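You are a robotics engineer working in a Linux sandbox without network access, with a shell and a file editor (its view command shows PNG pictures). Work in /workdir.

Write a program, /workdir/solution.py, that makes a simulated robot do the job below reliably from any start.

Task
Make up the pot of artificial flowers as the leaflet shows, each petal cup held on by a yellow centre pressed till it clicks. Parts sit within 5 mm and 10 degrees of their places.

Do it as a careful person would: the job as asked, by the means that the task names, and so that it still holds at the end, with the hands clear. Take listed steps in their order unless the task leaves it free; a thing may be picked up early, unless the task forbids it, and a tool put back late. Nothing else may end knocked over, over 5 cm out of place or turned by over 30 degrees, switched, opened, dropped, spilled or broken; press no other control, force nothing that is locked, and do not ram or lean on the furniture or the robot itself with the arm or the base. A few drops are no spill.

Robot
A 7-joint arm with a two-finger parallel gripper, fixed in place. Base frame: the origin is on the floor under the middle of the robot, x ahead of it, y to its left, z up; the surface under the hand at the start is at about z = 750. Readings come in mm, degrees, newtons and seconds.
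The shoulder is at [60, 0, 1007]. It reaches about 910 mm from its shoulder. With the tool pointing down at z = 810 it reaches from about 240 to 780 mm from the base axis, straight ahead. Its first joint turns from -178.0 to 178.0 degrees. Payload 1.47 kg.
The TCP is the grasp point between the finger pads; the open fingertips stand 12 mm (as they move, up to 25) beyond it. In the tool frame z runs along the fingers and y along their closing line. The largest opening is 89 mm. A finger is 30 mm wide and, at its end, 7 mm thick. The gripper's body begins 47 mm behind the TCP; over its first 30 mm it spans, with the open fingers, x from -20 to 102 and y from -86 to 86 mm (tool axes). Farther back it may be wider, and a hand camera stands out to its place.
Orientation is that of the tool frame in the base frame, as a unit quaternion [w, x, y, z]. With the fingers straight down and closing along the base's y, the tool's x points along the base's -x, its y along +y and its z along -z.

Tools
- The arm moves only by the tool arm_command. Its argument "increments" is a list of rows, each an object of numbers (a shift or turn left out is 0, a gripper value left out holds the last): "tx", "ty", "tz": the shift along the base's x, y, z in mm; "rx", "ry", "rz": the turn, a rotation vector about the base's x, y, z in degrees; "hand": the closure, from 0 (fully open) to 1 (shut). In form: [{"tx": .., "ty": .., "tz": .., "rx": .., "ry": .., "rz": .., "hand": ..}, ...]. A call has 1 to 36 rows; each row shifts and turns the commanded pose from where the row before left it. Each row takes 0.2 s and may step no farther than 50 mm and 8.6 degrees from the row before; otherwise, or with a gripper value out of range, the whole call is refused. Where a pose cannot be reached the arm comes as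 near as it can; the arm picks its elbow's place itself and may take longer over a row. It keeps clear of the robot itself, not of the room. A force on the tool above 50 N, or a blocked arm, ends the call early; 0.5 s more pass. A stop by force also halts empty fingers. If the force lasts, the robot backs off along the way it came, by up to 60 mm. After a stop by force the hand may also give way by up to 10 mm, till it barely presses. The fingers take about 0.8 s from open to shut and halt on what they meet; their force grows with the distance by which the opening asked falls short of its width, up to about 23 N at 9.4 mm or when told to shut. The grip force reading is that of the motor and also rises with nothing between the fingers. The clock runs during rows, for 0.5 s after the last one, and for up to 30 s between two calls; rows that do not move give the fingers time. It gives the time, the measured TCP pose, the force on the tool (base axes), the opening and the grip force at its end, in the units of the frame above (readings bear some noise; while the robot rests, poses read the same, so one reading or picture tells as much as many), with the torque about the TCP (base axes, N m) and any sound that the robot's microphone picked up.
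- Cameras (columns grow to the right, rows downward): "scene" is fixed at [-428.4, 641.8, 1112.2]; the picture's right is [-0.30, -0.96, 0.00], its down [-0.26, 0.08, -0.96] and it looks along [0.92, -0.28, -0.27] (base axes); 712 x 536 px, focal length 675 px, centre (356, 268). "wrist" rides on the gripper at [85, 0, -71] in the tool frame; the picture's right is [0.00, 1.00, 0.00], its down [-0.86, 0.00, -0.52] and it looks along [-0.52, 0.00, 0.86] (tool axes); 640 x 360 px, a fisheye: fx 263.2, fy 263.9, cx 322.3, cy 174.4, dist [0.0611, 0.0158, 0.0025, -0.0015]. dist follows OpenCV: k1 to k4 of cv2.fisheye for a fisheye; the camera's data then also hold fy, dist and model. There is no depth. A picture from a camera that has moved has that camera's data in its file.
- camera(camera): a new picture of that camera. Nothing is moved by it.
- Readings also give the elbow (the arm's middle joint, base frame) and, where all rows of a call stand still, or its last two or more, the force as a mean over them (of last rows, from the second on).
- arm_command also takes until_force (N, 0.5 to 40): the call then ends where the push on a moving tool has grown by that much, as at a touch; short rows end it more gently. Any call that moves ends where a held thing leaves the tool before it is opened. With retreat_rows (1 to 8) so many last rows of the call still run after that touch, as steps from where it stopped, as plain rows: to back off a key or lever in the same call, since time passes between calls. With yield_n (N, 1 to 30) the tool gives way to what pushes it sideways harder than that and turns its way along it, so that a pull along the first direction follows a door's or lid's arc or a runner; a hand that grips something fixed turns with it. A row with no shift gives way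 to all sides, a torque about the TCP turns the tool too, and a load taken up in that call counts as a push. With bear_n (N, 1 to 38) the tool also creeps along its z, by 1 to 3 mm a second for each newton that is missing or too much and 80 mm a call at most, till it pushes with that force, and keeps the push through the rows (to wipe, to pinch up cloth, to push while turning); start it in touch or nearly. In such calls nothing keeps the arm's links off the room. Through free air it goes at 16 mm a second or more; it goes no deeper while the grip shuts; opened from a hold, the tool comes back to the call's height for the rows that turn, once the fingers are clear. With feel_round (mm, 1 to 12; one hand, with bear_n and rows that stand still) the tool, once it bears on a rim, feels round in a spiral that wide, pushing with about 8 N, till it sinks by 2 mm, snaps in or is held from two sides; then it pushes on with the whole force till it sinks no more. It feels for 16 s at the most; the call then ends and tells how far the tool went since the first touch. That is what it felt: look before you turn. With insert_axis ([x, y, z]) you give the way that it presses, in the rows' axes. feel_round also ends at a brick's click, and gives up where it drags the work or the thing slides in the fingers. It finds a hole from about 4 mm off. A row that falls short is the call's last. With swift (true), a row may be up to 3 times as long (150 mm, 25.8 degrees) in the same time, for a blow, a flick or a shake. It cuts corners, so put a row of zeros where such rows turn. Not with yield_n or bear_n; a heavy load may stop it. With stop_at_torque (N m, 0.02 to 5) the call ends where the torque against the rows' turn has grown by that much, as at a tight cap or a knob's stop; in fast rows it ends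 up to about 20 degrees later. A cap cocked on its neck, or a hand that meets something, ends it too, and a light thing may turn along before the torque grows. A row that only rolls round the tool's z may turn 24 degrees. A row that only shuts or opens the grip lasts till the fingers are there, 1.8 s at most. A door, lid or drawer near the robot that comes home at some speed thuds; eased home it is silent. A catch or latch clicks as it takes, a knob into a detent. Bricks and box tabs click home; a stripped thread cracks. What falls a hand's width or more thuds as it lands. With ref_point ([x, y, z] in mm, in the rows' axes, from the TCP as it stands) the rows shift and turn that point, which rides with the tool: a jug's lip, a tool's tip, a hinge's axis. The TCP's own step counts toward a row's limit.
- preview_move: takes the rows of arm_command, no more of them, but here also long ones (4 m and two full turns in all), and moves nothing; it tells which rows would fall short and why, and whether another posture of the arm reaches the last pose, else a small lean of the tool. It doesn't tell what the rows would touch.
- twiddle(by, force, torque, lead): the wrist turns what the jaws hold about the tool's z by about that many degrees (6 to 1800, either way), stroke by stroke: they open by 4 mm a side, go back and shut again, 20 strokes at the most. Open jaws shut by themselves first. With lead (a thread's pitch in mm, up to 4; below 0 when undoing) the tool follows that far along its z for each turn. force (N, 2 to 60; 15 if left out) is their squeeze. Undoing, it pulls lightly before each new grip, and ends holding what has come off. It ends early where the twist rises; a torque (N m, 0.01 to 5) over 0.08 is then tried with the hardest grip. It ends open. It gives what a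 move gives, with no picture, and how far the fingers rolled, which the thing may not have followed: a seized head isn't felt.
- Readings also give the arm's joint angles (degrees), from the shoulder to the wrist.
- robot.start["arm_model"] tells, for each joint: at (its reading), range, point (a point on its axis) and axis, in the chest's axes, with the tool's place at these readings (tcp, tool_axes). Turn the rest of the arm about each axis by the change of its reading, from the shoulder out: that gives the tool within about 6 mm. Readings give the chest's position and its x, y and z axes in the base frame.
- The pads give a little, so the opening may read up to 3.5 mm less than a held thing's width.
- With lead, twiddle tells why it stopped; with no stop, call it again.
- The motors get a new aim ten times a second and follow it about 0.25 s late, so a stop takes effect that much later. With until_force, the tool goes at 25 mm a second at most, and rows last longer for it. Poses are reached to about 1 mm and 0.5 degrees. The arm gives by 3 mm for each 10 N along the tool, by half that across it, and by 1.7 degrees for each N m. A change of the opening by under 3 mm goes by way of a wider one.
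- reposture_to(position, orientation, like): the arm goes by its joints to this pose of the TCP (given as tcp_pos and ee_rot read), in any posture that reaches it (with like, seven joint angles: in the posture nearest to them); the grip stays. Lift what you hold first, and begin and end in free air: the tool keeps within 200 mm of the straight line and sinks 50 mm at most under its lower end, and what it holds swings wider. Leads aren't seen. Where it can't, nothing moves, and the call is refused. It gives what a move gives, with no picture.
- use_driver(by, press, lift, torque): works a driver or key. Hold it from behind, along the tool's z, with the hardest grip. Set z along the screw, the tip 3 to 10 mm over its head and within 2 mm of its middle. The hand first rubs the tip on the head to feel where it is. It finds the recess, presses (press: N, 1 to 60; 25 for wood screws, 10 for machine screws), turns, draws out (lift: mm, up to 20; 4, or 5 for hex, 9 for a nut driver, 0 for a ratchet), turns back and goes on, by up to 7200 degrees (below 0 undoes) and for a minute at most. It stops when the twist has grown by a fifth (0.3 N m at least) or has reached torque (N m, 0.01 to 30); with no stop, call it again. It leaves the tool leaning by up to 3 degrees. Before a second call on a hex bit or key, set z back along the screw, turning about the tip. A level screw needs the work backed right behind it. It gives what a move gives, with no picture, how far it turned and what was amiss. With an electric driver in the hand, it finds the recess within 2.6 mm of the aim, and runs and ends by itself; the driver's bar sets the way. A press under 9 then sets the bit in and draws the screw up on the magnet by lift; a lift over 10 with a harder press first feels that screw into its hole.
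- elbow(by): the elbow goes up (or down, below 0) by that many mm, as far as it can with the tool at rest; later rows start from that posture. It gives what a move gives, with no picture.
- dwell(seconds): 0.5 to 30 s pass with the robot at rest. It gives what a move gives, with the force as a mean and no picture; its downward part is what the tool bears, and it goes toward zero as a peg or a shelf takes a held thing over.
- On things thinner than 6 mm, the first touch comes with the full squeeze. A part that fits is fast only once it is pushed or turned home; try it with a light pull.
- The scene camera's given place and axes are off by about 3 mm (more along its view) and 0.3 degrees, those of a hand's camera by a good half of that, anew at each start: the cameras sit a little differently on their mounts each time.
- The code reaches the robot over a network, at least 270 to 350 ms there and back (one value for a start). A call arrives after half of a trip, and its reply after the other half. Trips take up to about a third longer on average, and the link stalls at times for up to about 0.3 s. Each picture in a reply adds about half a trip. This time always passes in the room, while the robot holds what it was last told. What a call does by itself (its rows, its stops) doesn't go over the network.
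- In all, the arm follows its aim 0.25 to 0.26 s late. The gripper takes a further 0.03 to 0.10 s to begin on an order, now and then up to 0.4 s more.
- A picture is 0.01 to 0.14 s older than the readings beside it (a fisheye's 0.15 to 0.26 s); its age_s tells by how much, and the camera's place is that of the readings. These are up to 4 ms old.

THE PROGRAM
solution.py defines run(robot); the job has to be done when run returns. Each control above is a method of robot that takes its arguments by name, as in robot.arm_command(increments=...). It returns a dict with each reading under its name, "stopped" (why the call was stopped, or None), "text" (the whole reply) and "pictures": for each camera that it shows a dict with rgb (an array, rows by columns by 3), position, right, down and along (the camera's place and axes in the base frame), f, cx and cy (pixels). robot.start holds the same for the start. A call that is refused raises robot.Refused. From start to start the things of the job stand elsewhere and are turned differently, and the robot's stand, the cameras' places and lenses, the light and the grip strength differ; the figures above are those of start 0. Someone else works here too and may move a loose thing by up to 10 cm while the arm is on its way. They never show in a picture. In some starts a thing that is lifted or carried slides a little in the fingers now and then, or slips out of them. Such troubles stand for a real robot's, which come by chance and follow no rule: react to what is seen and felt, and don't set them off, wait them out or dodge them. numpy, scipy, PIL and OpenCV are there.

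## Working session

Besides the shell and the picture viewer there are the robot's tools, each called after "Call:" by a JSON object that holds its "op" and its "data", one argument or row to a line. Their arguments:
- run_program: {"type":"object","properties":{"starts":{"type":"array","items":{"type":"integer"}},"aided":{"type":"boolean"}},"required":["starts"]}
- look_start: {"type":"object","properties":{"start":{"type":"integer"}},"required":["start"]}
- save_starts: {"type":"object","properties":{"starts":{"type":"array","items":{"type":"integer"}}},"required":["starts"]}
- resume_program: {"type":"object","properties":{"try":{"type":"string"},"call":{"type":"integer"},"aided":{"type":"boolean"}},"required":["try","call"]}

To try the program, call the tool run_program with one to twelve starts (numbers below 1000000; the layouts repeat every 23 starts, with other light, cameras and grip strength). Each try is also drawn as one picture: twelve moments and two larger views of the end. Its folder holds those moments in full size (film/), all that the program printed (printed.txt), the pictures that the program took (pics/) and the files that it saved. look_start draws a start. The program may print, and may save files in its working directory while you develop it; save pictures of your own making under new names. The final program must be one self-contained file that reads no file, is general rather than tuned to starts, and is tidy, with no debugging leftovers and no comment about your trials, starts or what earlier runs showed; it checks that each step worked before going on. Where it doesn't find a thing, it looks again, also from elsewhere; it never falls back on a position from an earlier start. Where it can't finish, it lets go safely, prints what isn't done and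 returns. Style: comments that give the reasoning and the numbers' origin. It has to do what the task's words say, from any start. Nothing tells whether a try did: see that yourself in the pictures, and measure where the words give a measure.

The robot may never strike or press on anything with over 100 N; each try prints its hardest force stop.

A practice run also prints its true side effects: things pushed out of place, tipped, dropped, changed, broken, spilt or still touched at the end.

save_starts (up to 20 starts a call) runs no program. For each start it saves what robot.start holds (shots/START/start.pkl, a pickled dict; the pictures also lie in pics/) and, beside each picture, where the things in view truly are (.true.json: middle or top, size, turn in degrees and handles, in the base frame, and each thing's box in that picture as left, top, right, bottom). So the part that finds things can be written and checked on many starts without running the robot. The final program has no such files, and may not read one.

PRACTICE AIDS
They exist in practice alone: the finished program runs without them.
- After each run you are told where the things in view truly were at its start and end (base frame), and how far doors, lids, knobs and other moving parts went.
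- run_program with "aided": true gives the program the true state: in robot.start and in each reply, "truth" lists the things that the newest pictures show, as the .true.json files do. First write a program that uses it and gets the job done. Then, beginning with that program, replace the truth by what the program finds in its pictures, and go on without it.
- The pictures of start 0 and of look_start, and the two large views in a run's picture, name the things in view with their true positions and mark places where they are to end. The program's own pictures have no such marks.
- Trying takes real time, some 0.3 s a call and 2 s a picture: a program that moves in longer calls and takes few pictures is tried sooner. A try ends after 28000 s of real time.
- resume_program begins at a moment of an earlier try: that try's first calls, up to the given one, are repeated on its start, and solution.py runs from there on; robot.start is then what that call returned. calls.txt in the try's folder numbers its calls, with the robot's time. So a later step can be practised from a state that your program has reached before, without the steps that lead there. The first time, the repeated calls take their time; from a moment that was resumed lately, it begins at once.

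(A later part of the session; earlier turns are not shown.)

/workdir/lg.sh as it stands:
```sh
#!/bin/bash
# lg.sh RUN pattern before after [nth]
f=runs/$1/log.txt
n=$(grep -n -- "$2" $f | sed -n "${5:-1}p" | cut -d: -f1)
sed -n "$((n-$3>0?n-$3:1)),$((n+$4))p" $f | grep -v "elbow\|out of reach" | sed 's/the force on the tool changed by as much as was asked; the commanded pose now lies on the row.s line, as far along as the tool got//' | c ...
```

```bash
cd /workdir && ./lg.sh 030_start128 "cannot be grasped" 70 12 1
```

```text
c283 p77 inspect <stem [229.1 705.3 824.7] t0.4 b-49 s0.80> moved [0.2 0.0 -0.4] scores (0.88 0.83)
c283 p77 fetch <stem [229.1 705.3 824.7] t0.4 b-49 s0.80> cost 0.97 0.54 (0.34 0.32 0.32)
c286 p78 pregrasp <stem [229.1 705.3 824.7] t0.4 b-49 s0.80> scores (0.88 0.83 0.85)
c288 p78 grasp (110 15 0 12 14) width 13.80 force [-0.8 -0.6 0.3] err [-0.0 0.1 0.3]
c292 p79 held <stem [179.5 655.2 872.9] t0.6 b-133 s0.68> foot [-0.4 0.3 0.3] turn 0.27 (0.68 0.68) shows 0.70
c296 p80 track <holes [343.3 491.9 819.0] t0.0 b46 s0.97> [1.0 -0.9 0.0] 0.22 0.88 4
c301 p80 push flower stem foot [1.1 0.8 0.6] force [0.0 0.2 -0.1] True ()
c305 p81 check <stem [320.8 514.0 868.6] t18.2 b135 s0.96> [1.6 -0.2 0.4]
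c305 p81 == flower stem (-1 0)
c311 p83 inspect <stem [269.1 667.9 824.4] t0.9 b-65 s0.77> moved [0.7 -0.2 -0.4] scores (0.90 0.70)
c311 p83 fetch <stem [269.1 667.9 824.4] t0.9 b-65 s0.77> cost 0.88 0.50 (0.34 0.31)
c315 p84 pregrasp <stem [269.1 667.9 824.4] t0.9 b-65 s0.77> scores (0.90 0.70 0.74)
c317 p84 grasp (110 15 0 12 14) width 14.10 force [-0.1 -0.1 -0.6] err [0.4 -0.9 -0.8]
c320 p85 held <stem [245.4 642.6 874.7] t0.1 b-17 s0.60> foot [0.3 0.1 -0.8] turn 0.52 (0.60 0.60) shows 0.62
c322 p86 track <holes [344.5 492.4 819.0] t0.0 b47 s0.98> [1.2 0.5 0.0] 0.49 0.78 3
c325 p86 push flower stem foot [0.6 -0.9 1.6] force [0.6 -1.1 -1.0] True ()
c329 p87 check <stem [322.2 468.3 868.1] t19.8 b-132 s0.93> [-0.6 -1.3 -0.5]
c329 p87 == flower stem (0 -1)
c333 p89 inspect <stem [189.7 743.9 824.4] t0.9 b-77 s0.73> moved [0.5 -0.0 -0.6] scores (0.83 0.61)
c333 p89 fetch <stem [189.7 743.9 824.4] t0.9 b-77 s0.73> cost 1.14 0.54 (0.66)
c336 p90 pregrasp <stem [189.7 743.9 824.4] t0.9 b-77 s0.73> scores (0.83 0.61 0.84)
c340 p90 grasp (110 15 0 12 14) width 13.70 force [0.1 -0.2 0.7] err [-0.1 -0.4 0.4]
c343 p91 held <stem [138.7 743.9 874.9] t0.7 b-10 s0.57> foot [-0.2 1.1 -0.9] turn 0.55 (0.57 0.56) shows 0.51
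c346 p92 track <holes [343.5 492.0 819.0] t0.0 b47 s0.96> [-1.0 -0.5 0.0] -0.14 0.91 2
c350 p92 push flower stem foot [1.0 0.4 1.5] force [-0.9 0.3 -0.1] True ()
c354 p93 check <stem [367.6 470.4 868.4] t18.8 b-44 s0.97> [-0.7 -0.2 0.1]
c354 p93 == petal cup (1 0)
c358 p95 inspect <cup [269.4 318.8 770.0] t0.0 b-125 s0.57> moved [-0.1 0.2 0.0] scores (0.52 0.55)
c358 p95 fetch <cup [269.4 318.8 770.0] t0.0 b-125 s0.57> cost 3.81 3.45 (0.37 0.37 1.88 0.41)
c361 p96 pregrasp <cup [269.4 318.8 770.0] t0.0 b-125 s0.57> scores (0.52 0.55 0.57)
c363 p96 grasp (17 -20 0 7 14) width 49.40 force [-0.2 0.2 -0.1] err [-0.2 1.1 0.4]
c365 p97 held <cup [268.5 320.1 794.9] t0.2 b-63 s0.48> foot [-0.4 -0.9 -0.4] turn 0.35 (0.48 0.46) shows 0.48
c371 p100 held <cup [389.9 541.8 967.9] t18.6 b47 s0.44> foot [-0.4 0.3 -0.4] turn 0.53 (0.44 0.43) shows 0.44
c371 p100 stem <stem [366.3 514.9 868.3] t18.1 b44 s0.89> tip moved [-0.1 -2.4 0.3] (0.98 0.96 0.00)
c375 p100 push petal cup foot [-0.9 0.6 1.8] force [1.0 -0.2 -1.1] True ()
c379 p101 stem <flower [365.9 515.1 868.4] t17.9 b46 s0.53> tip moved [-1.0 0.5 0.1] (0.27)
c379 p101 == petal cup (0 1)
c386 p103 inspect <cup [326.2 259.9 770.0] t0.0 b-155 s0.54> moved [-1.0 0.1 0.0] scores (0.50 0.54)
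c386 p103 fetch <cup [326.2 259.9 770.0] t0.0 b-155 s0.54> cost 0.67 0.65 (0.07 2.34 0.07)
c389 p104 pregrasp <cup [326.2 259.9 770.0] t0.0 b-155 s0.54> scores (0.50 0.54 0.57)
c392 p104 grasp (17 0 0 10 14) width 48.90 force [-0.4 -0.1 0.1] err [0.0 0.3 -0.7]
c394 p105 held <cup [326.3 261.4 796.0] t0.7 b40 s0.53> foot [-0.2 0.8 -0.2] turn 0.34 (0.53 0.53) shows 0.53
c400 p108 held <cup [295.3 538.3 968.6] t19.0 b138 s0.53> foot [-0.0 0.4 -0.0] turn 0.19 (0.53 0.52) shows 0.53
c400 p108 stem <stem [320.9 514.5 868.1] t19.2 b137 s0.86> tip moved [-0.2 0.3 -0.3] (0.97 0.85 0.97)
c405 p108 push petal cup foot [0.0 0.6 2.1] force [0.9 0.5 -0.0] True ()
c409 p109 stem <flower [321.7 514.9 868.3] t18.8 b134 s0.55> tip moved [1.8 0.7 0.3] (0.51)
c409 p109 == petal cup (-1 0)
c414 p111 inspect <cup [458.7 301.4 770.0] t0.0 b-171 s0.51> moved [-0.3 0.3 0.0] scores (0.49 0.50)
c414 p111 fetch <cup [458.7 301.4 770.0] t0.0 b-171 s0.51> cost 0.77 0.65 (2.57 0.09)
c418 p112 pregrasp <cup [458.7 301.4 770.0] t0.0 b-171 s0.51> scores (0.49 0.50 0.57)
c420 p112 grasp (17 0 0 10 14) width 48.80 force [-0.6 -0.1 -0.3] err [0.5 -0.4 1.1]
c422 p113 held <cup [458.5 301.9 795.3] t0.2 b-20 s0.37> foot [-0.3 -0.0 -0.4] turn 0.17 (0.37 0.37) shows 0.37
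c428 p116 held <cup [299.1 443.1 969.2] t19.2 b-133 s0.46> foot [-0.5 0.2 -0.5] turn 0.14 (0.46 0.47) shows 0.46
c428 p116 stem <stem [321.4 469.0 868.4] t19.7 b-136 s0.84> tip moved [-2.4 0.3 -0.2] (0.85 0.98 0.90)
c431 p116 push petal cup foot [1.6 0.3 1.5] force [-0.2 -0.0 -0.8] True ()
c435 p117 stem <flower [321.5 469.7 868.6] t19.1 b-138 s0.58> tip moved [0.1 1.7 0.4] (0.52)
c435 p117 == petal cup (0 -1)
c441 p119 inspect <cup [416.3 390.9 770.0] t0.0 b-144 s0.48> moved [-0.4 -0.3 0.0] scores (0.47 0.42)
c441 p119 fetch <cup [416.3 390.9 770.0] t0.0 b-144 s0.48> cost 3.10 0.65 (2.39)
c445 p120 pregrasp <cup [416.3 390.9 770.0] t0.0 b-144 s0.48> scores (0.47 0.42 0.03)
c451 p122 inspect <cup [418.4 392.4 770.0] t0.0 b-177 s0.01> moved [2.1 1.5 0.0] scores (0.00 0.00)
c451 p122 PRINT Setback: the petal cup is not where it was taken to be.
c460 p125 search <cup [465.3 476.2 770.0] t0.0 b49 s0.55>
c460 p125 stock
c460 p125 == petal cup (0 -1)
c465 p127 inspect <cup [465.2 476.5 770.0] t180.0 b93 s0.68> moved [-0.1 0.3 10.4] scores (0.61 0.62)
c465 p127 fetch <cup [465.2 476.5 770.0] t180.0 b93 s0.68> cost inf 0.65 (inf)
c465 p127 shift inf 23
c465 p127 PRINT Setback: the petal cup cannot be grasped where it is.
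c465 p127 == petal cup (0 -1)
c469 p129 inspect <cup [465.2 476.6 770.0] t180.0 b42 s0.64> moved [0.0 0.1 0.0] scores (0.60 0.60)
c469 p129 fetch <cup [465.2 476.6 770.0] t180.0 b42 s0.64> cost inf 0.65 (inf)
c469 p129 shift inf 23
c469 p129 PRINT Setback: the petal cup cannot be grasped where it is.
c469 p129 == petal cup (0 -1)
c473 p131 inspect <cup [465.2 476.5 770.0] t180.0 b26 s0.66> moved [-0.0 -0.0 0.0] scores (0.60 0.60)
c473 p131 fetch <cup [465.2 476.5 770.0] t180.0 b26 s0.66> cost inf 0.65 (inf)
c473 p131 shift inf 23
c473 p131 PRINT Setback: the petal cup cannot be grasped where it is.
c473 p131 == petal cup (0 -1)
c477 p133 inspect <cup [465.2 476.5 770.0] t180.0 b64 s0.66> moved [0.0 -0.0 0.0] scores (0.62 0.60)
```

```bash
cd /workdir && sed -n 245,310p src/g_worker.py; ./lg.sh 030_start128 "== petal cup (0 -1)" 3 25 10
```

```text
        return pictures

    def inspect(self, thing):
        """Fits a loose thing anew in close pictures from two sides, since older ones may show it where it no longer is.
        A long part that lies is seen from its flanks, a short one from over its ends, a cup from over its opening.
        Where it turns out to rest otherwise than was thought, the pictures are taken again."""
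        scene, kind = self.scene, thing.kind
        for _ in range(3):
            before = Thing(kind, thing.pose)
            toward = bearing(thing.middle)
            slant, sides = (30 if kind.long or kind is CENTRE else 20), ([0, 180], [90, 270])
            if 15 < thing.tilt < 135:
                toward = bearing(thing.pose.z)
                slant, sides = {CUP: (35, ([30], [-30])), BLOCK: (45, ([180], [0])),
                                CENTRE: (20, ([180], [0]))}.get(kind, (30, ([90], [-90])))
            thing.views = [self.look(thing.pose.along(kind.height * 0.6), 125 + kind.height * 0.5, slant,
                                     toward + np.array(side)) for side in sides]
            scene.fit_resting(thing, thing.views)
            if not thing.sunk and (thing.score < 0.8 or not kind.long and thing.tilt > 45):
                other = scene.explain(kind, thing.middle, thing.views)
                if other and other.score > thing.score + 0.03 and scene.borne_out(other, thing.views, thing):
                    thing.pose, thing.score = other.pose, other.score
            if kind is CENTRE and wrong_way_round(thing, thing.views):
                thing.pose = thing.upended().pose
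            log("inspect", thing, "moved", thing.middle - before.middle, "scores", [match(thing, [p]) for p in thing.views])  #dev
            if not self.shows(thing, thing.views):
                raise Lost(thing, f"the {kind.name} is not where it was taken to be")
            if abs(thing.pose.z @ before.pose.z) > cos(25) and length(thing.middle - before.middle) < 20:
                return

    @staticmethod
    def shows(thing, pictures):
        return match(thing, pictures) > 0.85 * LEAST_SCORE[thing.kind]

    # ---- planning

    def placing(self, kind, in_hand, opening, seats, without, rise=55.0):
        """The best tool pose that puts a part so held on one of the (cost, pose) seats, coming from `rise` above it:
        (cost, (cost, tool, seat))."""
        room = Room(self.scene, without)
        options = [(cost + angle(tool.z, -UP) / 50 + self.facing_cost(kind, tool, seat), tool, seat)
                   for cost, seat in seats for tool in tools_round(kind, seat, in_hand, 15.0)]

        def penalty(option):
            _, tool, seat = option
            return tightness(min(room.hand_gap(tool.moved(way_out(seat) * up), opening)
                                 for up in np.arange(0, rise + 1, 27.5)), 10)
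        return self.cheapest(options, penalty, lambda option: way_out(option[2]) * rise)

    @staticmethod
    def facing_cost(kind, tool, seat):
        """A lying part is laid down with the pads level. From over the pot's middle, the camera sees a side hole past
        the leaves, and the head of the stem in it against the plain mat."""
        if seat.z[2] < 0.75:
            return abs(tool.R[2, 1]) * 5
        return angle(tool.R[:, 0], -seat.z * [1, 1, 0]) / 70 if kind is not SPRIG and seat.z[2] < 0.999 else 0.0

    def picking(self, thing, choices, afterward=lambda hold: 0.0, without=None):
        """The best grasp of a thing, counting what each hold costs `afterward`: (cost, (cost, tool, hold))."""
        room, later = Room(self.scene, [thing, without]), {}
        options = [(hold.cost + self.detour(tool) + abs(tool.R[2, 1]) * 3, tool, hold)
                   for hold in choices for tool in tools_round(thing.kind, thing.pose, hold.pose, 10.0)]

        def penalty(option):
            _, tool, hold = option
            gap = room.hand_gap(tool, hold.width)
c602 p167 track <holes [344.3 492.0 819.0] t0.0 b47 s0.98> [-0.2 -0.4 0.0] -0.10 0.98 1
c606 p167 push bud spike foot [0.4 0.6 1.5] force [-0.1 -0.3 -0.8] True ()
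c610 p168 check <spike [345.0 493.0 895.5] t0.6 b51 s0.43> [0.9 1.1 -0.0]
c610 p168 == petal cup (0 -1)
c615 p170 inspect <cup [466.5 477.1 770.0] t0.0 b-91 s0.48> moved [1.1 0.4 -10.4] scores (0.51 0.40)
c615 p170 fetch <cup [466.5 477.1 770.0] t0.0 b-91 s0.48> cost 3.14 0.65 (8.19)
c618 p171 pregrasp <cup [466.5 477.1 770.0] t0.0 b-91 s0.48> scores (0.51 0.40 0.35)
c620 p171 grasp (17 -20 0 7 14) width 48.60 force [-0.3 -0.4 -0.2] err [0.3 -0.4 0.1]
c622 p172 held <cup [467.7 475.9 796.1] t0.1 b75 s0.46> foot [-1.3 0.2 -1.2] turn 0.22 (0.46 0.47) shows 0.46
c628 p175 held <cup [395.7 447.5 968.5] t19.0 b-44 s0.43> foot [-0.8 0.3 -0.8] turn 0.17 (0.43 0.44) shows 0.43
c628 p175 stem <stem [368.0 471.1 868.2] t18.6 b-41 s0.90> tip moved [0.1 1.3 -0.0] (0.98 0.98 0.00)
c632 p175 push petal cup foot [-0.1 -0.1 1.9] force [1.1 0.2 -0.8] True ()
c636 p176 stem <flower [368.0 470.7 868.1] t19.0 b-42 s0.56> tip moved [0.1 -0.9 -0.2] (0.38)
c636 p176 == flower centre (0 -1)
c640 p178 inspect <centre [392.7 183.2 770.5] t0.0 b0 s0.98> moved [-0.7 0.1 0.0] scores (0.96 1.00)
c640 p178 fetch <centre [392.7 183.2 770.5] t0.0 b0 s0.98> cost 1.94 1.47 (0.40)
c643 p179 pregrasp <centre [392.7 183.2 770.5] t0.0 b0 s0.98> scores (0.96 1.00 0.93)
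c648 p179 grasp (18 -24 -9 4 14) width 12.40 force [0.3 0.3 0.6] err [0.7 0.6 0.2]
c650 p180 held <centre [394.3 182.3 794.8] t0.3 b34 s0.81> foot [-0.5 0.6 -0.5] turn 0.25 (0.81 0.76) shows 0.81
c654 p182 held <centre [393.7 446.4 968.0] t19.4 b-44 s0.73> foot [0.3 -0.1 0.3] turn 0.43 (0.73 0.67) shows 0.73
c654 p182 stem <flower [368.0 471.1 868.3] t18.6 b-41 s0.54> tip moved [-0.1 0.9 0.3] (0.41 0.53)
c658 p182    >> (heard: snap stopped in row 23: )
c658 p182 push flower centre foot [-1.6 -0.9 1.2] force [0.7 -0.4 -0.9] True (heard: snap)
c662 p183 check <centre [384.8 456.5 930.9] t19.1 b-41 s0.88> [1.0 -0.6 -0.4]
c665 p183 PRINT The pot of flowers is made up.
c665 p183 END cpu 210 real 2525
```

```bash
cd /workdir && cat src/e_find.py; cat t_show.py
```

```text
# ---------------------------------------------------------------------------------------------------------- finding

def top_view(pictures, colour, points):
    """One colour's map over a table of level points: the mean of the pictures, the near ones counting most."""
    total, weights = np.zeros(points.shape[:2]), np.zeros(points.shape[:2])
    for picture in pictures:
        weight = picture.shows(points) * (300 / length(points - picture.camera.p)) ** 4
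        total += weight * picture.read(colour, picture.project(points))
        weights += weight
    return total / (weights + 1e-6), weights > 0


def level_grid(pose, xs, ys):
    return pose.to_world(np.stack(np.meshgrid(xs, ys, [0.0], indexing="ij"), -1)[:, :, 0])


def find_mat(pictures):
    """The mat: a rectangle without wood just inside its edge and with wood just outside. None if none shows."""
    step = 5.0
    points = level_grid(Pose(UP * MAT_Z), np.arange(-500, 1000, step), np.arange(-1000, 1000, step))
    bare, seen = top_view(pictures, BARE, points)
    bare = np.where(seen, bare, 0.5).astype(np.float32)
    best = (-1.0, None)
    for yaw in np.arange(-90, 90, 2.5):
        reach = np.arange(-390, 391, step)
        beyond = (np.abs(level_grid(flat_pose(0 * UP, -yaw), reach, reach)[..., :2]) - MAT_HALF).max(-1)
        inside, outside = np.abs(beyond + 14) < 12, np.abs(beyond - 12) < 10
        scores = cv2.filter2D(bare, -1, (inside / inside.sum() - outside / outside.sum()).astype(np.float32))
        if scores.max() > best[0]:
            place = points[np.unravel_index(scores.argmax(), scores.shape)]
            best = (scores.max(), flat_pose(place, yaw + 180 * (heading(yaw) @ place < 0)))
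    mat = Thing(MAT, best[1])
    return mat if fit(mat, pictures, level_moves(6, 1.5)) > 0.55 else None


def mat_colour(pictures, mat):
    """The mat's red, green and blue, with green as 1. It is grey, so this is the light's and the camera's cast."""
    points = level_grid(mat.pose, np.arange(-150, 150, 8.0), np.arange(-300, 300, 8.0)).reshape(-1, 3)
    colours = []
    for picture in pictures:
        at = np.round(picture.project(points[picture.shows(points)])).astype(int)
        colours.append(picture.rgb[at[:, 1], at[:, 0]] + 0.5)
    colours = np.concatenate(colours)
    colours = colours[colours[:, 1] > 0.85 * np.median(colours[:, 1])]
    return np.median(colours / colours[:, 1:2], 0)


def by_score(things):
    return sorted(things, key=lambda thing: -thing.score)


def nearest(pictures, point, count):
    showing = [picture for picture in pictures if picture.shows(point)]
    return sorted(showing, key=lambda picture: length(picture.camera.p - point))[:count]


def slid_along(rod, views):
    """Most of a rod's outline also suits it slid along itself or the other way round. Returns the best of these."""
    tries = []
    for each in (rod, rod.upended()):
        feet = each.pose.along(np.arange(-60, 61, 2.0)[:, None])
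        scores = Outline(each, views, 2.0).score(feet, np.tile(each.pose.R, (len(feet), 1, 1)))
        tries.append(Thing(rod.kind, Pose(feet[scores.argmax()], each.pose.R), scores.max()))
    return by_score(tries)[0]


def wrong_way_round(centre, views):
    """A centre's outline is much the same either way round. One that stands on its head shows its socket as a dark
    disc, which scores near 1 where stamens score about 0.45. Of one that lies, the end with the stamens is speckled."""
    if abs(centre.pose.z[2]) > 0.7:
        socket = Thing(SOCKET, Pose(centre.middle + UP * 12))
        return (fit(socket, views, shifts(0.5), slacks=(3.0, 3.0)) > 0.8) != (centre.tilt > 90)
    patch, evidence = level_grid(Pose(0 * UP), np.linspace(7, 12, 11), np.linspace(-3.6, 3.6, 11)), 0.0
    for view in views:
        near, across, along = frame(centre.pose.z, view.camera.p - centre.middle).T
        head, foot = (centre.middle + 3 * near + patch[..., :1] * along * end + patch[..., 1:2] * across
                      for end in (1, -1))
        evidence += np.log(view.speckle(head) / view.speckle(foot))
    log("speckle", evidence)  #dev
    return evidence < 0


# How each kind may rest: (tilt, its spread, most height above the ground), the usual way first. Parts may lean on
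# other things or hang over the mat's edge.
RESTS = {POT: [(0, 0, 0)], BLOCK: [(0, 0, 0), (90, 0, 0), (180, 0, 0)], HOLDER: [(0, 0, 0)],
         SPRIG: [(78, 5, 0), (75, 15, 12), (115, 15, 8)],
         STEM: [(88, 2, 0), (85, 18, 15)], SPIKE: [(88, 2, 0), (85, 15, 15)],
         CUP: [(0, 0, 0), (30, 12, 2), (180, 0, 0)], CENTRE: [(0, 0, 0), (90, 0, 0)]}
# What shows of it from above: (colour, height above the mat, size of the patch, how much it stands out at the least).
SIGNS = {POT: [(GREEN, 60, 60, 0.3)], BLOCK: [(GREEN, 34, 44, 0.35)], HOLDER: [(TAN, 28, 16, 0.27)],
         SPRIG: [(GREEN, 18, 22, 0.2)], STEM: [(GREEN, 3, 10, 0.2)], SPIKE: [(LIME, 4, 14, 0.24)],
         CUP: [(LIME, 6, 12, 0.12), (PALE, 8, 36, 0.25)], CENTRE: [(YELLOW, 3, 10, 0.15)]}
LEAST_SCORE = {POT: 0.55, BLOCK: 0.45, HOLDER: 0.35, SPRIG: 0.4, STEM: 0.45, SPIKE: 0.45, CUP: 0.35, CENTRE: 0.5}


class Scene:
    """What is known of the table: the mat, the leaflet and the things."""

    def __init__(self, mat):
        self.mat, self.leaflet, self.things = mat, None, []
        self.ghosts = []                # things that a closer look did not bear out

    def all(self, kind):
        return [thing for thing in self.things if thing.kind is kind]

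    def loose(self, kind):
        return [thing for thing in self.all(kind) if thing.home is None]

    def beyond_mat(self, points):
        return (np.abs(self.mat.pose.to_local(points)[..., :2]) - MAT_HALF).max(-1)

    def ground(self, points):
        return np.where(self.beyond_mat(points) < 0, MAT_Z, TABLE_Z)

    def grounds(self, point):
        """The heights that the ground may have at a point; near the mat's edge there are two."""
        return np.unique(self.ground(point + heading([0, 90, 180, 270]) * 8))

    def before_leaflet(self, points):
        """How far points are from the leaflet, taken as a wedge 200 mm deep behind its leaning face."""
        x, y, z = np.moveaxis(self.leaflet.pose.to_local(points), -1, 0)
        return np.max([z * sin(LEAFLET_LEAN) - x * cos(LEAFLET_LEAN), np.abs(y) - LEAFLET_HALF,
                       z - LEAFLET_SLOPE * cos(LEAFLET_LEAN), x - 200], 0)

    def find_leaflet(self, pictures):
        """The leaflet stands behind the mat. Where it doesn't show, the whole strip behind the mat is kept off."""
        behind = self.mat.pose * Pose([MAT_HALF[0] + 60, 0, TABLE_Z - MAT_Z])
        tries = [Thing(LEAFLET, behind.moved(behind.R[:, 1] * side)) for side in (-70, 0, 70)]
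        for leaflet in tries:
            fit(leaflet, pictures, np.r_[shifts(25, behind.R.T[:2]), turns(5, UP)], slacks=(20, 8, 2))
        self.leaflet = by_score(tries)[0]
        if self.leaflet.score < 0.4:
            self.leaflet.pose = behind.moved(behind.R[:, 0] * -40)

    def unexplained(self, pictures, kind, but=None):
        """The pictures without what the known things cover in them, and a margin where they might be taken for that
        kind. Nothing else has a centre's yellow, and a centre is small enough to lie within such a margin."""
        shapes = [(thing.balls()[:, :3], 0 if kind is CENTRE and thing.kind is not CENTRE else 6)
                  for thing in self.things if thing is not but]
        return [picture.without(shapes) for picture in pictures]

    def signs(self, kind, pictures):
        """Places that have the kind's colour and no known thing, best first. The holders are part of the mat; a loose
        thing may have rolled off it and been moved by another 100 mm, but then it has wood round it."""
        step, places, reach = 2.5, [], MAT_HALF + (0 if kind is HOLDER else 210)
        grid = level_grid(self.mat.pose, *(np.arange(-h, h, step) for h in reach))
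        bare, seen = top_view(pictures, BARE, grid)
        on_table = ndimage.uniform_filter(np.maximum(seen - bare, self.beyond_mat(grid) < 0), int(80 / step)) > 0.3
        pictures = self.unexplained(pictures, kind)
        for colour, height, size, least in SIGNS[kind]:
            points = grid + UP * height
            shown, _ = top_view(pictures, colour, points)
            patch = ndimage.uniform_filter(shown, int(size / step) | 1)
            around = ndimage.uniform_filter(shown, int(3 * size / step) | 1)
            patch = ndimage.gaussian_filter(patch - around, 1)
            peaks = (patch == ndimage.maximum_filter(patch, int(size / step) | 1)) & (patch > least)
            peaks &= on_table & (self.before_leaflet(points) > -12)
            if kind is CENTRE:
                # The corner of any yellow sheet has half of a centre's outline, but fills over a quarter of a square
                # round it; of one of 60 mm, a centre fills a twelfth.
                peaks &= ndimage.uniform_filter(shown, int(60 / step)) < 0.2
            places += zip(patch[peaks], points[peaks])
        return [place for _, place in sorted(places, key=lambda found: -found[0])]

    def resting(self, kind, place, rest, views):
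        """The likeliest of many random poses in which a kind may rest with its middle about over a place. A box's
        outline changes as it turns, so it is tried sector by sector."""
        tilt, spread, raised = rest
        sector, count = (360, 1500 if kind.long else 200) if kind.round else (15, 50)
        sparse, best = kind.balls[::max(len(kind.balls) // 60, 1)], []
        for yaw in np.arange(0, 360 if tilt == 90 else 90, sector):
            axes = turn(UP * RANDOM.uniform(yaw, yaw + sector, (count, 1))) \
                @ turn(heading(90) * RANDOM.normal(tilt, spread, (count, 1)))
            middles = place + RANDOM.standard_normal((count, 3)) * SIGNS[kind][0][2] / 6
            lowest = (axes[:, 2] @ (sparse[:, :3] - UP * kind.middle).T - sparse[:, 3]).min(1)
            middles[:, 2] = self.ground(middles) - (lowest if tilt else -kind.middle) + RANDOM.uniform(0, raised, count)
            feet = middles - axes[..., 2] * kind.middle
            scores = Outline(Thing(kind, Pose(feet[0], axes[0])), views, 4.0).score(feet, axes)
            best += [Thing(kind, Pose(feet[i], axes[i]), scores[i]) for i in np.argsort(-scores)[:2]]
        return [thing for thing in by_score(best)[:2 if kind.long else 1] if thing.score > 0.5 * LEAST_SCORE[kind]]

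    def fit_resting(self, thing, views, size=1.0, slacks=(4.0, 2.0, 1.0)):
        """Fits a loose thing, which may be off by about 3 mm times `size`. The ground's height is known better than
        pictures tell it, so a thing is taken to stand flat on it unless they plainly say otherwise; at the mat's edge,
        where it may lean, less is enough."""
        kind = thing.kind
        if thing.sunk:
            moves = np.r_[shifts(2 * size, np.eye(3)[:2]), turns(0.5, np.eye(3)[:2]), shifts(0.5, UP)]
            return fit(thing, views, moves, contrast=0.5)
        if not kind.round:
            moves = np.r_[level_moves(3 * size, 4 * size), shifts(0.7 * size, UP)]
        elif kind is CENTRE:
            moves = np.r_[level_moves(3 * size, 10 * size * (thing.tilt > 45)), shifts(1.5 * size, UP)]
        else:
            moves = free_moves(thing, 3 * size, (8 if kind is CUP else 4) * size)
        fit(thing, views, moves, slacks=slacks)
        if kind.long:
            other = slid_along(thing, views)
            if other.score > thing.score + 0.02:
                fit(other, views, moves / 2, slacks=slacks[-2:])
            if other.score > thing.score + 0.04:
                thing.pose, thing.score = other.pose, other.score
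        tilt = 90 * round(thing.tilt / 90)
        if not kind.long and abs(thing.tilt - tilt) < 20:
            axes = swing(thing.pose.z, leaning(tilt, bearing(thing.pose.z))) @ thing.pose.R
            middle = thing.pose.along(kind.height / 2)
            rise = (kind.balls[:, 0] + kind.balls[:, 3]).max() if tilt == 90 else kind.height / 2
            flats = [Thing(kind, Pose(np.r_[middle[:2], ground + rise] - axes[:, 2] * kind.height / 2, axes))
                     for ground in self.grounds(middle)]
            for flat in flats:
                fit(flat, views, level_moves(1.5, 2.0 if tilt == 90 else 0.7), slacks=slacks[-2:])
            least = thing.score - (0.03 if abs(self.beyond_mat(middle)) < 16 else 0.08)
            log("flat", thing, *flats, self.beyond_mat(middle), [self.in_mat(flat) for flat in flats]) if kind is CUP and abs(self.beyond_mat(middle)) < 25 else 0  #dev
            flats = [flat for flat in by_score(flats) if flat.score > least and not self.in_mat(flat)]
            thing.pose = (flats + [thing])[0].pose
        # An upturned cup looks much like an upright one that hovers, a lying centre like a standing one that is buried.
        thing.score -= 0.1 * (kind is CUP and thing.balls()[:, 2].min() > MAT_Z + 12) + 0.2 * self.buried(thing)
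        return thing.score

    def in_mat(self, thing):
        """Whether a cup would cut over 3 mm into the mat. Other parts' sides are too steep to rest on its edge."""
        balls = thing.balls()
        depths = np.minimum(MAT_Z - balls[:, 2], -self.beyond_mat(balls[:, :3])) + balls[:, 3]
        return thing.kind is CUP and depths.max() > 3

    def buried(self, thing):
        return any(end[2] < self.grounds(end).min() - 4 for end in (thing.pose.p, thing.pose.along(thing.kind.height)))

    def explain(self, kind, place, views):
        """The thing of that kind that suits the views best at a place, or None. A block's outline is the same either
        way round, so on its side it is tried both ways."""
        tries = [thing for rest in RESTS[kind] for thing in self.resting(kind, place, rest, views)]
        for thing in tries:
            self.fit_resting(thing, views, slacks=(3.0, 2.0, 1.5))
        for thing in [thing.upended() for thing in tries if kind is BLOCK and thing.tilt > 45]:
            self.fit_resting(thing, views, 0.5, slacks=(2.0, 1.5))
            tries.append(thing)
        if kind is BLOCK and tries and by_score(tries)[0].score < 0.75:
            # It may lean on something; with three more ways to move, a fit has to be plainly better to count.
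            tries.append(Thing(kind, by_score(tries)[0].pose))
            tries[-1].score = fit(tries[-1], views, np.r_[shifts(4), turns(10)], slacks=(6.0, 3.0, 2.0, 1.5)) - 0.08
        return next((thing for thing in by_score(tries) if not self.buried(thing)), None)

    def borne_out(self, thing, views, but=None):
        """Whether two views at least show a thing, in what the known things (`but` one) leave open. Where one was
        sought in vain before, it has to show better."""
        ghosts = sum(ghost.kind is thing.kind and length(ghost.middle - thing.middle) < 15 for ghost in self.ghosts)
        least = LEAST_SCORE[thing.kind] + 0.1 * ghosts
        views = self.unexplained(views, thing.kind, but)
        scores = sorted([0.0] + [match(thing, [view]) for view in views])
        return match(thing, views) > least and scores[-2] > 0.7 * least

    def find(self, kind, pictures, count):
        """Adds up to `count` things of a kind that are not known yet."""
        places = self.signs(kind, pictures)[:2 * count + 6]
        for thing in by_score(filter(None, [self.explain(kind, at, nearest(pictures, at, 4)) for at in places])):
            if count and self.borne_out(thing, nearest(pictures, thing.middle, 4)):
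                self.things.append(thing)
                count -= 1

    def find_leaning(self, kind, pictures, spot):
        """Adds a long part that has come down near a spot and leans on something. The points of the room that all
        pictures show green, where no known thing accounts for it, should lie on it; so poses through two of them are
        tried."""
        reach = np.arange(-180, 181, 3.5)
        grid = level_grid(Pose([*spot[:2], TABLE_Z]), reach, reach).reshape(-1, 3)
        points, green, count = grid + np.arange(10, 260, 3.5)[:, None, None] * UP, 0.0, 0
        for picture in self.unexplained(pictures, kind):
            shows, at = picture.shows(points), picture.project(points)
            green, count = green + shows * np.maximum(picture.read(GREEN, at), picture.read(LIME, at)), count + shows
        points = points[(count > 2) & (green > 0.55 * count) & (self.before_leaflet(points) > 0)]
        log("leaning", len(points))  #dev
        if len(points) < 10:
            return
        views = nearest(pictures, np.median(points, 0), 5)
        first, second = points[RANDOM.integers(len(points), size=(2, 8000))]
        axes = frame(second - first + RANDOM.normal(0, 1, first.shape), EAST)
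        feet = first - axes[..., 2] * RANDOM.uniform(0, kind.height, (len(first), 1))
        scores = Outline(Thing(kind, Pose(np.median(points, 0) - UP * kind.height / 2)), views, 4.0).score(feet, axes)
        tries = [Thing(kind, Pose(feet[i], axes[i])) for i in np.argsort(-scores)[:8]]
        for thing in tries:
            self.fit_resting(thing, views)
        log("tries", *by_score(tries)[:3])  #dev
        self.things += by_score(each for each in tries if not self.buried(each) and self.borne_out(each, views))[:1]

    def find_standing(self, pictures):
        """Adds the stems and the spike that stand in holders."""
        for holder in self.all(HOLDER):
            foot = holder.pose.along(HOLDER_FLOOR)
            if any(length(thing.pose.p - foot) < 12 for thing in self.all(STEM) + self.all(SPIKE)):
                continue
            views = nearest(pictures, foot + UP * 100, 4)
            tries = [Thing(kind, Pose(foot), sunk=HOLDER.height - HOLDER_FLOOR + 6) for kind in (STEM, SPIKE)]
            for thing in tries:
                fit(thing, views, np.r_[shifts(1.5, np.eye(3)[:2]), turns(1.0, np.eye(3)[:2])], slacks=(3.0, 1.5))
            self.things += [thing for thing in by_score(tries)[:1] if thing.score > 0.2]
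from rl import *
import sys
run=sys.argv[1]; D=load(run); ims=[]
box=None
for a in sys.argv[2:]:
    if a.startswith('b'): box=list(map(int,a[1:].split(','))); continue
    n=int(a.rstrip('d')); d=D[n]; p=P(d)
    th=T(D[min(n+1,len(D)-1)]) if a.endswith('d') else []
    x0,y0,x1,y1,s=box or (0,0,640,360,1)
    im=draw(p,[t for t in T(d)] if a.endswith('d') else [],s)[y0*s:y1*s,x0*s:x1*s]
    ims.append(label(np.ascontiguousarray(im),n))
sheet(ims,max(1,min(len(ims),1500//ims[0].shape[1])))
```

```bash
cd /workdir && python t_show.py 030_start128 125 126 127 128 169 170 && sed -n '/class Cup/,/^class Centre/p' src/c_parts.py
```

```text
class Cup(Kind):
    round = True
    FLOOR, DISC, HOLE = 6.8, 8.5, 2.25          # height of the green disc inside the cup, its radius, its hole's
    WALL = np.array([[0, 9], [4, 17], [10, 22], [18, 24.5], [24, 24.0]])

    def __init__(self):
        super().__init__("petal cup", 24.0, self.FLOOR, shell_balls(self.WALL, 2.5))

    def disc(self, height, slack):
        return Edges.joined([ring_edges(UP * height, self.DISC, slack, LIME, count=24),
                             ring_edges(UP * height, self.HOLE, min(slack, 2), DARK)])

    def edges(self, eye, slack):
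        """From below, the disc's underside shows. From above, the near petals hide what is seen through the wall below
        their notches, at a height of 17 mm."""
        if unit(eye)[2] < -sin(20):
            return Edges.joined([self.disc(0.0, slack), self.outside(eye, slack)])
        floor = self.disc(self.FLOOR, slack)
        sight = unit(eye - floor.outer)
        crossing = floor.outer + sight * (17 - self.FLOOR) / np.maximum(sight[:, 2:], 0.05)
        return Edges.joined([floor.only(length(crossing[:, :2]) < 22), self.outside(eye, slack)])

    def outside(self, eye, slack):
        """The silhouette of the wall, which its six petals make wavy by about 2 mm."""
        view = unit(UP * 12 - eye)
        around = np.arange(0, 360, 15.0)[:, None]
        normals = cos(around) * np.cross(view, heading(90)) + sin(around) * heading(90)
        level = normals * [1, 1, 0]
        wall = np.minimum(self.WALL, [21, 23.5])
        far = wall[np.argmax(normals[:, 2:] * wall[:, 0] + length(level)[:, None] * wall[:, 1], 1)]
        return Edges.across(far[:, :1] * UP + unit(level) * far[:, 1:], normals, slack + 1.5, PALE, 0.7)


class Flower(Kind):
    """A stem with a cup on it: the cup's floor and wall, the pin above the floor, and the shaft well below."""
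    round = True

    def __init__(self):
        super().__init__("flower", STEM.height, CUP_SEAT + Cup.FLOOR, STEM.balls)

    def edges(self, eye, slack):
        cup, stem = CUP.edges(eye - UP * CUP_SEAT, slack), STEM.edges(eye, slack)
        cup = cup.only(cup.colour != DARK)
        pin = stem.only(stem.inner[:, 2] > self.middle + 1)
        sight = unit(eye - stem.inner)
        beside_cup = length((stem.inner + sight * (self.height - stem.inner[:, 2:]) / sight[:, 2:])[:, :2]) > 30
        return Edges.joined([Edges(cup.inner + UP * CUP_SEAT, cup.outer + UP * CUP_SEAT, cup.colour, cup.weight),
                             Edges(pin.inner, pin.outer, DARK, pin.weight), stem.only(beside_cup)])


class Box(Kind):
    def __init__(self, name, half, height, colour):
        super().__init__(name, height, height / 2, box_balls(half, height))
        self.half, self.colour = half, colour

    def edges(self, eye, slack):
        """The silhouette: the edges between a face that shows and one that does not."""
        size, faces = np.array([self.half, self.half, self.height / 2]), np.r_[np.eye(3), -np.eye(3)]
        shows, parts = faces @ (eye - UP * size) > np.abs(faces) @ size, []
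        for seen in faces[shows]:
            for hidden in faces[~shows & (faces @ seen == 0)]:
                along = np.cross(seen, hidden)
                points = (UP + seen + hidden + along * np.linspace(-0.75, 0.75, 6)[:, None]) * size
                out = unit(np.cross(along, points - eye))
                parts.append(Edges.across(points, out * np.sign(out @ (seen + hidden))[:, None], slack, self.colour))
        return Edges.joined(parts)


class Block(Box):
    PITCH, BORE = 20.0, 3.95
    CORNERS = [(1, 1), (-1, 1), (-1, -1), (1, -1)]
    SIDES = [(1, 0), (0, 1), (-1, 0), (0, -1)]
    MIDDLE = [(0, 0)]

    def __init__(self):
        super().__init__("stem block", 29.0, 34.0, GREEN)

    def hole(self, key):
        """A hole's mouth and axis in the block's frame. As in the leaflet, the corner holes lean outward by 30 degrees
        and the side holes by 15."""
        mouth = np.array([key[0] * self.PITCH, key[1] * self.PITCH, self.height])
        return Pose(mouth, frame(leaning(15.0 * (abs(key[0]) + abs(key[1])), bearing(mouth))))

    def edges(self, eye, slack):
        """Holes count for the top face and against the bottom one, where these show at 20 degrees or more."""
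        parts, holes = [super().edges(eye, slack)], Holes(self.CORNERS + self.SIDES + self.MIDDLE).edges(eye, slack)
        if unit(eye - UP * self.height)[2] > sin(20):
            parts.append(holes)
        elif unit(eye)[2] < -sin(20):
            parts.append(Edges(holes.inner * [1, 1, 0], holes.outer * [1, 1, 0], DARK, -0.3))
        return Edges.joined(parts)


class Holes(Kind):
    """Some of the block's holes, which are all that shows well of it once it is in the green insert of the pot."""

    def __init__(self, keys):
        super().__init__("holes", BLOCK.height, BLOCK.height, BLOCK.balls)
        self.keys = keys

    def edges(self, eye, slack):
        parts = []
        for hole in map(BLOCK.hole, self.keys):
            rim = hole.to_world(heading(np.arange(0, 360, 36.0)) * Block.BORE)
            rim -= hole.z * (rim[:, 2:] - self.height) / hole.z[2]
            parts.append(Edges.across(rim, unit(rim - hole.p), min(slack, 3.5), DARK))
        return Edges.joined(parts)


class Pot(Box):
    INSERT, INSERT_TOP, POCKET_FLOOR = 40.8, 61.5, 44.0
    WALL = np.array([[0, 35], [12, 41], [30, 46], [60, 49.0]])        # heights and half widths

    def __init__(self):
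        super().__init__("pot", 49.0, 66.0, PALE)
        self.middle = self.height
        rounded = length(np.maximum(np.abs(self.balls[:, :2]) - 33, 0)) < 18
        self.balls = self.balls[rounded & (np.abs(self.balls[:, :2]).max(1) > 30)]
        self.balls[:, :2] *= np.interp(self.balls[:, 2:3], *self.WALL.T) / self.half

    def edges(self, eye, slack):
        """The green insert in its white rim. From a slant the near rim, 3 mm farther out, hides the insert's edge."""
        points, out = square_sides(self.INSERT, 28, 10)
        behind_rim = (out @ eye - self.INSERT > 0.5 * (eye[2] - self.INSERT_TOP))[:, None]
        points = points + UP * self.INSERT_TOP + (out * 3 + UP * (self.height - self.INSERT_TOP)) * behind_rim
        return Edges.across(points, out, slack, GREEN)


class Sheet(Kind):
    """A rectangle that stands out from the wooden table; its x runs away from the robot."""

    def __init__(self, name, corners, sides):
        super().__init__(name, 0.0, 0.0, np.zeros((0, 4)))
        self.corners, self.sides = np.array(corners, float), sides

    def edges(self, eye, slack):
        parts = []
        for side, count in self.sides:
            a, b = self.corners[side], self.corners[(side + 1) % 4]
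            points = a + (b - a) * np.linspace(0.06, 0.94, count)[:, None]
            parts.append(Edges.across(points, unit((a + b) / 2 - self.corners.mean(0)), slack, BARE))
        return Edges.joined(parts)


SHAFT = [(0, 1.3), (3, 2.85)]
STEM = Rod("flower stem", 110.0, [(OLIVE, 1.0, SHAFT + [(100, 2.85)]),
                                  (OLIVE, 1.5, [(100.5, 3.2), (109, 7), (113, 7)]),
                                  (OLIVE, 1.5, [(113, 2), (124.5, 2), (126, 1.1)])])
SPIKE = Rod("bud spike", 147.0, [(OLIVE, 1.0, SHAFT + [(121, 2.85)]),
                                 (LIME, 1.0, [(121, 3), (127, 8), (162, 8), (172, 2.5)])])
CENTRE = Rod("flower centre", 12.5, [(YELLOW, 1.0, [(0, 4.3), (2.5, 6.1), (22, 6.1), (25, 4.5)])])
CUP_SEAT, CENTRE_SEAT = 111.5, 117.0            # heights of their undersides on a stem
SPRIG, CUP, SOCKET, FLOWER, BLOCK, POT = Sprig(), Cup(), Socket(), Flower(), Block(), Pot()
HOLDER = Box("holder", 12.0, 33.0, TAN)
HOLDER_FLOOR = 4.0                              # a stem's foot stands this high in its holder
MAT_HALF = np.array([166.0, 321.0])
MAT = Sheet("mat", np.c_[MAT_HALF * [[-1, -1], [1, -1], [1, 1], [-1, 1]], np.zeros(4)],
            [(0, 10), (1, 20), (2, 10), (3, 20)])
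LEAFLET_HALF, LEAFLET_LEAN, LEAFLET_SLOPE = 212.0, 26.0, 300.0
LEAFLET = Sheet("leaflet", [[0, -LEAFLET_HALF, 0], leaning(LEAFLET_LEAN, 0) * 60 + [0, -LEAFLET_HALF, 0],
                            leaning(LEAFLET_LEAN, 0) * 60 + [0, LEAFLET_HALF, 0], [0, LEAFLET_HALF, 0]],
                [(0, 5), (2, 5), (3, 30)])


class Thing:
    """One thing of the job. `sunk` is the length from its foot that a holder or a hole hides; `home` its place in the
    finished pot, once it is there; `views` the pictures that show it where it is now."""

    def __init__(self, kind, pose, score=1.0, sunk=0.0):
        self.kind, self.pose, self.score, self.sunk = kind, pose, score, sunk
        self.home, self.views = None, []

    @property
    def middle(self):
        return self.pose.along(self.kind.middle)

    @property
    def tilt(self):
        return angle(self.pose.z, UP)

    def edges(self, eye, slack):
        edges = self.kind.edges(eye, slack)
        return edges.only(edges.inner[:, 2] > self.sunk + 2) if self.sunk else edges

    def upended(self):
        """The same thing the other way round."""
        return Thing(self.kind, self.pose * Pose(UP * self.kind.height, turn(EAST * 180)))

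    def balls(self):
        return np.c_[self.pose.to_world(self.kind.balls[:, :3]), self.kind.balls[:, 3]]
```

View /workdir/v/a.png

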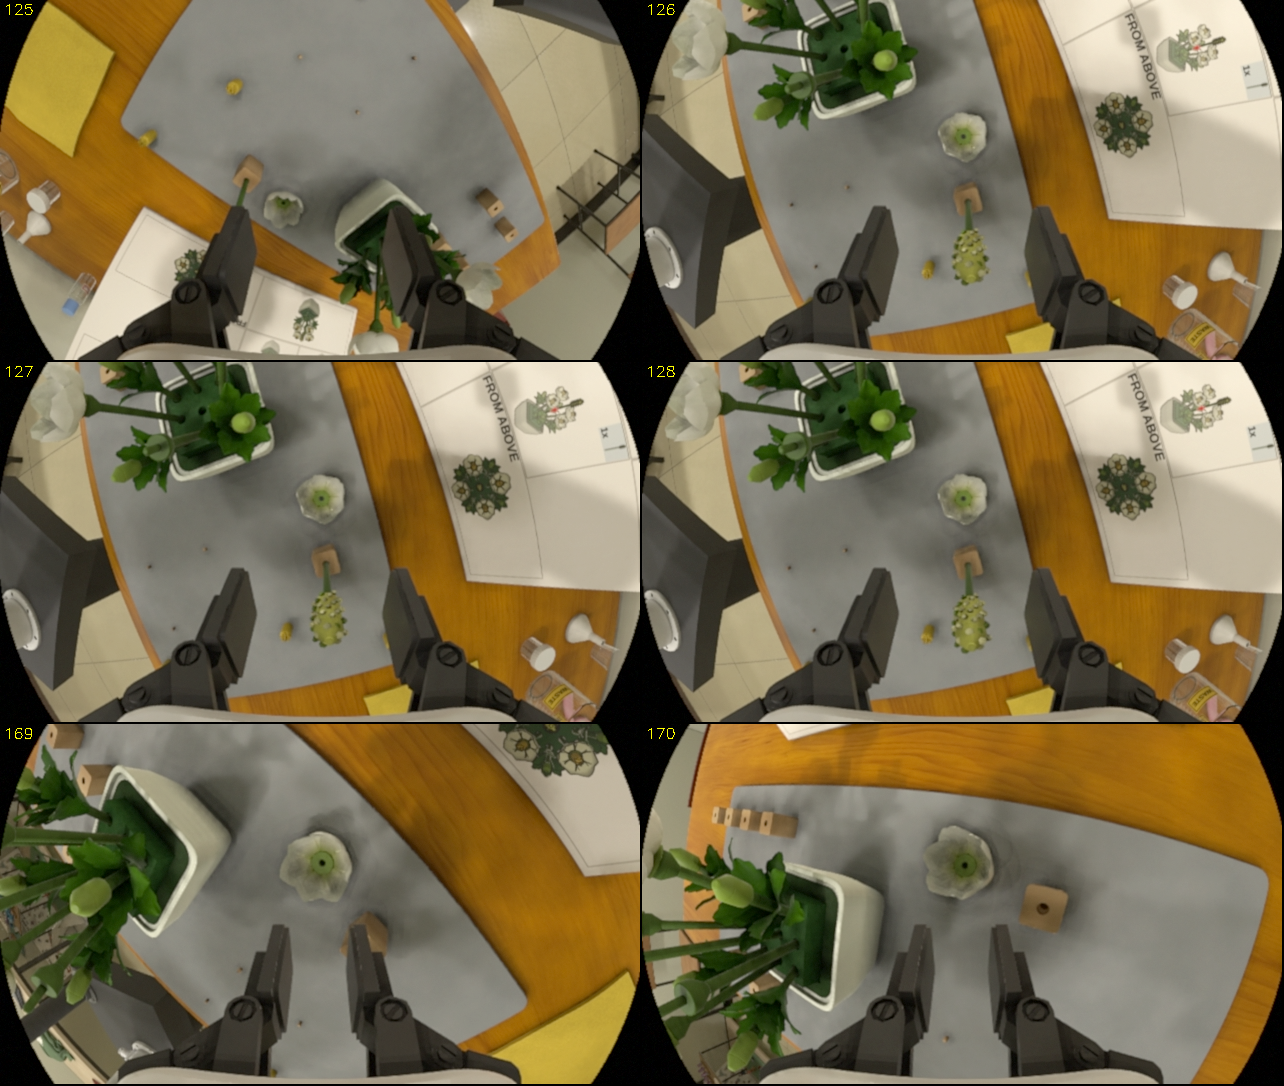

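```bash
cd /workdir && cat rl.py; cat dev_tail.py | head -90; cat t_near.py
```

```text
from tl import *
KINDS={k.name:k for k in (POT,BLOCK,HOLDER,SPRIG,STEM,SPIKE,CUP,CENTRE)}
def load(run):
    out=[]
    with open(f'runs/{run}/shots.pkl','rb') as f:
        while True:
            try: out.append(pickle.load(f))
            except EOFError: return out
def P(d):
    d=dict(d); d['rgb']=cv2.imdecode(d['png'],1)
    return Picture(d,Pose(d['tcp'],d['R']),d['w'],d['white'],Pose(*d['mount']) if length(d['mount'][0])>20 else Pose([85,0,-71.5],turn([-24.42,-24.42,87.6]))*Pose([-.44,-1.86,-.66],turn([-.27,.25,.17])))
def T(d):
    out=[]
    for n,p,R,sunk,home in d['things']:
        t=Thing(KINDS[n],Pose(p,R),sunk=sunk); t.home=home; out.append(t)
    return out
def scene(i):
    L=pickle.load(open(f'v/scene{i}.pkl','rb'))
    K=dict(KINDS,mat=MAT,leaflet=LEAFLET)
    th=[Thing(K[n],Pose(p,R),s,sunk) for n,p,R,s,sunk in L]
    sc=Scene(th[0]); sc.leaflet=th[1]; sc.things=th[2:]; return sc


# ---- dev only
import pickle,time,traceback,os
_L=open('log.txt','w'); _N=[0]; _META=[]; _J=[None]
def _f(x):
    if isinstance(x,Thing): return '<%s %s t%.1f b%.0f s%.2f>'%(x.kind.name.split()[-1],_f(x.pose.along(x.kind.height/2)),x.tilt,bearing(x.pose.z) if x.kind.round else x.pose.yaw,x.score)
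    if isinstance(x,(float,np.floating)): return '%.2f'%x
    if isinstance(x,np.ndarray): return '['+' '.join('%.1f'%v if x.size<4 else '%.2f'%v for v in x.ravel())+']'
    if isinstance(x,(list,tuple)): return '('+' '.join(map(_f,x))+')'
    return str(x)
def log(*a): _L.write('c%d p%d '%(_N[0],len(_META)-1)+' '.join(map(_f,a))+'\n'); _L.flush()
_print=print
def print(*a): log('PRINT',*a); _print(*a)
class _R:
    def __init__(s,r): s.r=r; s.start=r.start; s.Refused=r.Refused; s.truth=None
    def drop(s,k):
        j=_J[0]; rows=k['increments']
        if 'truth' not in s.start or not j or not j.arm.holding or 'until_force' in k or len(rows)<8: return None
        if 'todo' not in s.__dict__:
            s.rng=np.random.default_rng(int(s.start['pictures']['wrist']['rgb'].sum())); s.todo=list(_DROP)
        if j.held.kind.name not in s.todo or length(np.sum([[r['tx'],r['ty']] for r in rows],0))<60: return None
        s.todo.remove(j.held.kind.name); cut=int(len(rows)*s.rng.uniform(.15,.7))
        rows=rows[:cut+2]; rows[cut]['hand']=max(0,1-(j.arm.opening+12)/88.9)
        s.r.arm_command(increments=rows); o=dict(s.r.arm_command(increments=[{'hand':1.0}])); _N[0]+=2
        log('INJECT',j.held.kind.name,cut,np.array(o['tcp_pos']),o['width']); o['stopped']='the held thing left the tool'; return o
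    def __getattr__(s,n):
        def f(**k):
            o=s.drop(k) if n=='arm_command' else None
            if o: return o
            if _N[0]>1000 and 'truth' in s.start: raise SystemExit('drill too long')
            o=getattr(s.r,n)(**k); _N[0]+=1
            if n=='camera': s.truth=o.get('truth'); s.last=o['pictures'][k['camera']]
            ex=[l for l in o['text'].split('\n') if l and not l.startswith(('clock','tcp_pos','ee_rot','wrist_force','moment','width','grasp_force','joint','elbow','chest','mean force'))] if n!='camera' else []
            if ex and not ('until_force' in k and len(ex)==1 and o['stopped'] and 'left' not in ex[0]): log('   >>',ex)
            return o
        return f
_DROP=['bud spike']
_grasp=Worker.grasp
def _drilled(s,thing,tool,hold):
    if 'truth' in s.robot.start and thing.kind is STEM and thing.sunk:
        if not hasattr(s,'drills'):
            s.rng=np.random.default_rng(int(s.robot.start['pictures']['wrist']['rgb'].sum())+1)
            s.drills=[None]*int(s.rng.integers(2))+[0,s.rng.choice([-40,-60,30])]
        d=s.drills.pop(0) if s.drills else None
        if d is not None:
            slant=hold.name[1] if d==0 else d
            h=Hold(s.rng.uniform(127.5,132) if d==0 else 122,4.5,slant,0 if d==0 else -10*np.sign(d),12 if d==0 else 4,14,0,4)
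            best=s.picking(thing,[h])[1]
            if best:
                _grasp(s,thing,*best[1:]); log('INJECT pin',d,h.height,s.arm.opening)
                s.hold,s.in_hand=hold,hold.pose
                return
    return _grasp(s,thing,tool,hold)
Worker.grasp=_drilled
_pic=Worker.picture
def _picture(s):
    _J[0]=s
    p=_pic(s); d={k:v for k,v in s.robot.last.items() if k!='rgb'}
    d.update(joints=s.arm.joints,elbow=s.arm.elbow,held=s.held.kind.name if s.held else None,ih=(s.in_hand.p,s.in_hand.R,s.hold.height) if s.held else None,call=_N[0],tcp=p.tool.p,R=p.tool.R,w=s.arm.opening,white=s.white,mount=(s.mount.p,s.mount.R),truth=s.robot.truth,png=cv2.imencode('.png',p.rgb)[1],
        things=[(t.kind.name,)+((lambda q:(q.p,q.R))(p.tool*s.in_hand if t is s.held else t.pose))+(t.sunk,t.home) for t in (s.scene.things if s.scene else [])])
    _META.append(1)
    with open('shots.pkl','ab') as f: pickle.dump(d,f)
    return p
Worker.picture=_picture
_run=run
def run(robot):
    t0=time.time()
    try: _run(_R(robot))
    except Exception: log(traceback.format_exc()); raise
    finally: log('END cpu %.0f real %.0f'%(time.process_time(),time.time()-t0))
from t_plan import *
rng=np.random.default_rng(int(sys.argv[2]))
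K={'centre':CENTRE,'cup':CUP,'stem':STEM}[sys.argv[1]]
for i in map(int,sys.argv[3:]):
    OUT.clear(); t0=time.process_time(); r=Fake(); j=J(r); j.scene=sc=scene(i); j.find_table()
    hole=Block.SIDES[rng.integers(4)]
    for kind,holes in STEPS[:-1]:
        if STEPS.index((kind,holes))>[k for k,_ in STEPS].index(K): break
        for h in holes:
            t=sc.loose(kind)[0]
            if kind is K and h==hole: last=t; t.home='x'; continue
            t.pose=j.seat(kind,h); t.home=h; t.sunk=JOINTS[kind].way if kind.long else 0
    last.home=None; last.sunk=0; pot=sc.all(POT)[0]; room=Room(sc,[last])
    while True:
        b=rng.uniform(0,360); tilt={CENTRE:90,CUP:0,STEM:88}[K]
        last.pose=set_on_mat(K,pot.pose.p+heading(b)*rng.uniform(40,90),frame(leaning(tilt,rng.uniform(0,360)),UP if tilt else EAST))
        if -1<room.part_gap(K,last.pose.moved(UP*.1))<3 and room.tree.query(last.balls()[:,:3])[0].min()<7 and np.abs(pot.pose.to_local(last.balls()[:,:3])[:,:2]).max(1).min()>30: break
    at=pot.pose.to_local(last.pose.along(K.height/2))
    ok=True
    try: j.fill(K,hole)
    except Setback as e: ok=str(e)[-25:]
    print(i,ok,at.round(),'rel',round(wrap(b-bearing(pot.pose.p))),'cpu %.0f robot %.0f'%(time.process_time()-t0,r.t),' '.join(o if not o.startswith('nudge') else 'nudge' for o in OUT if o)[:260],flush=True)
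```

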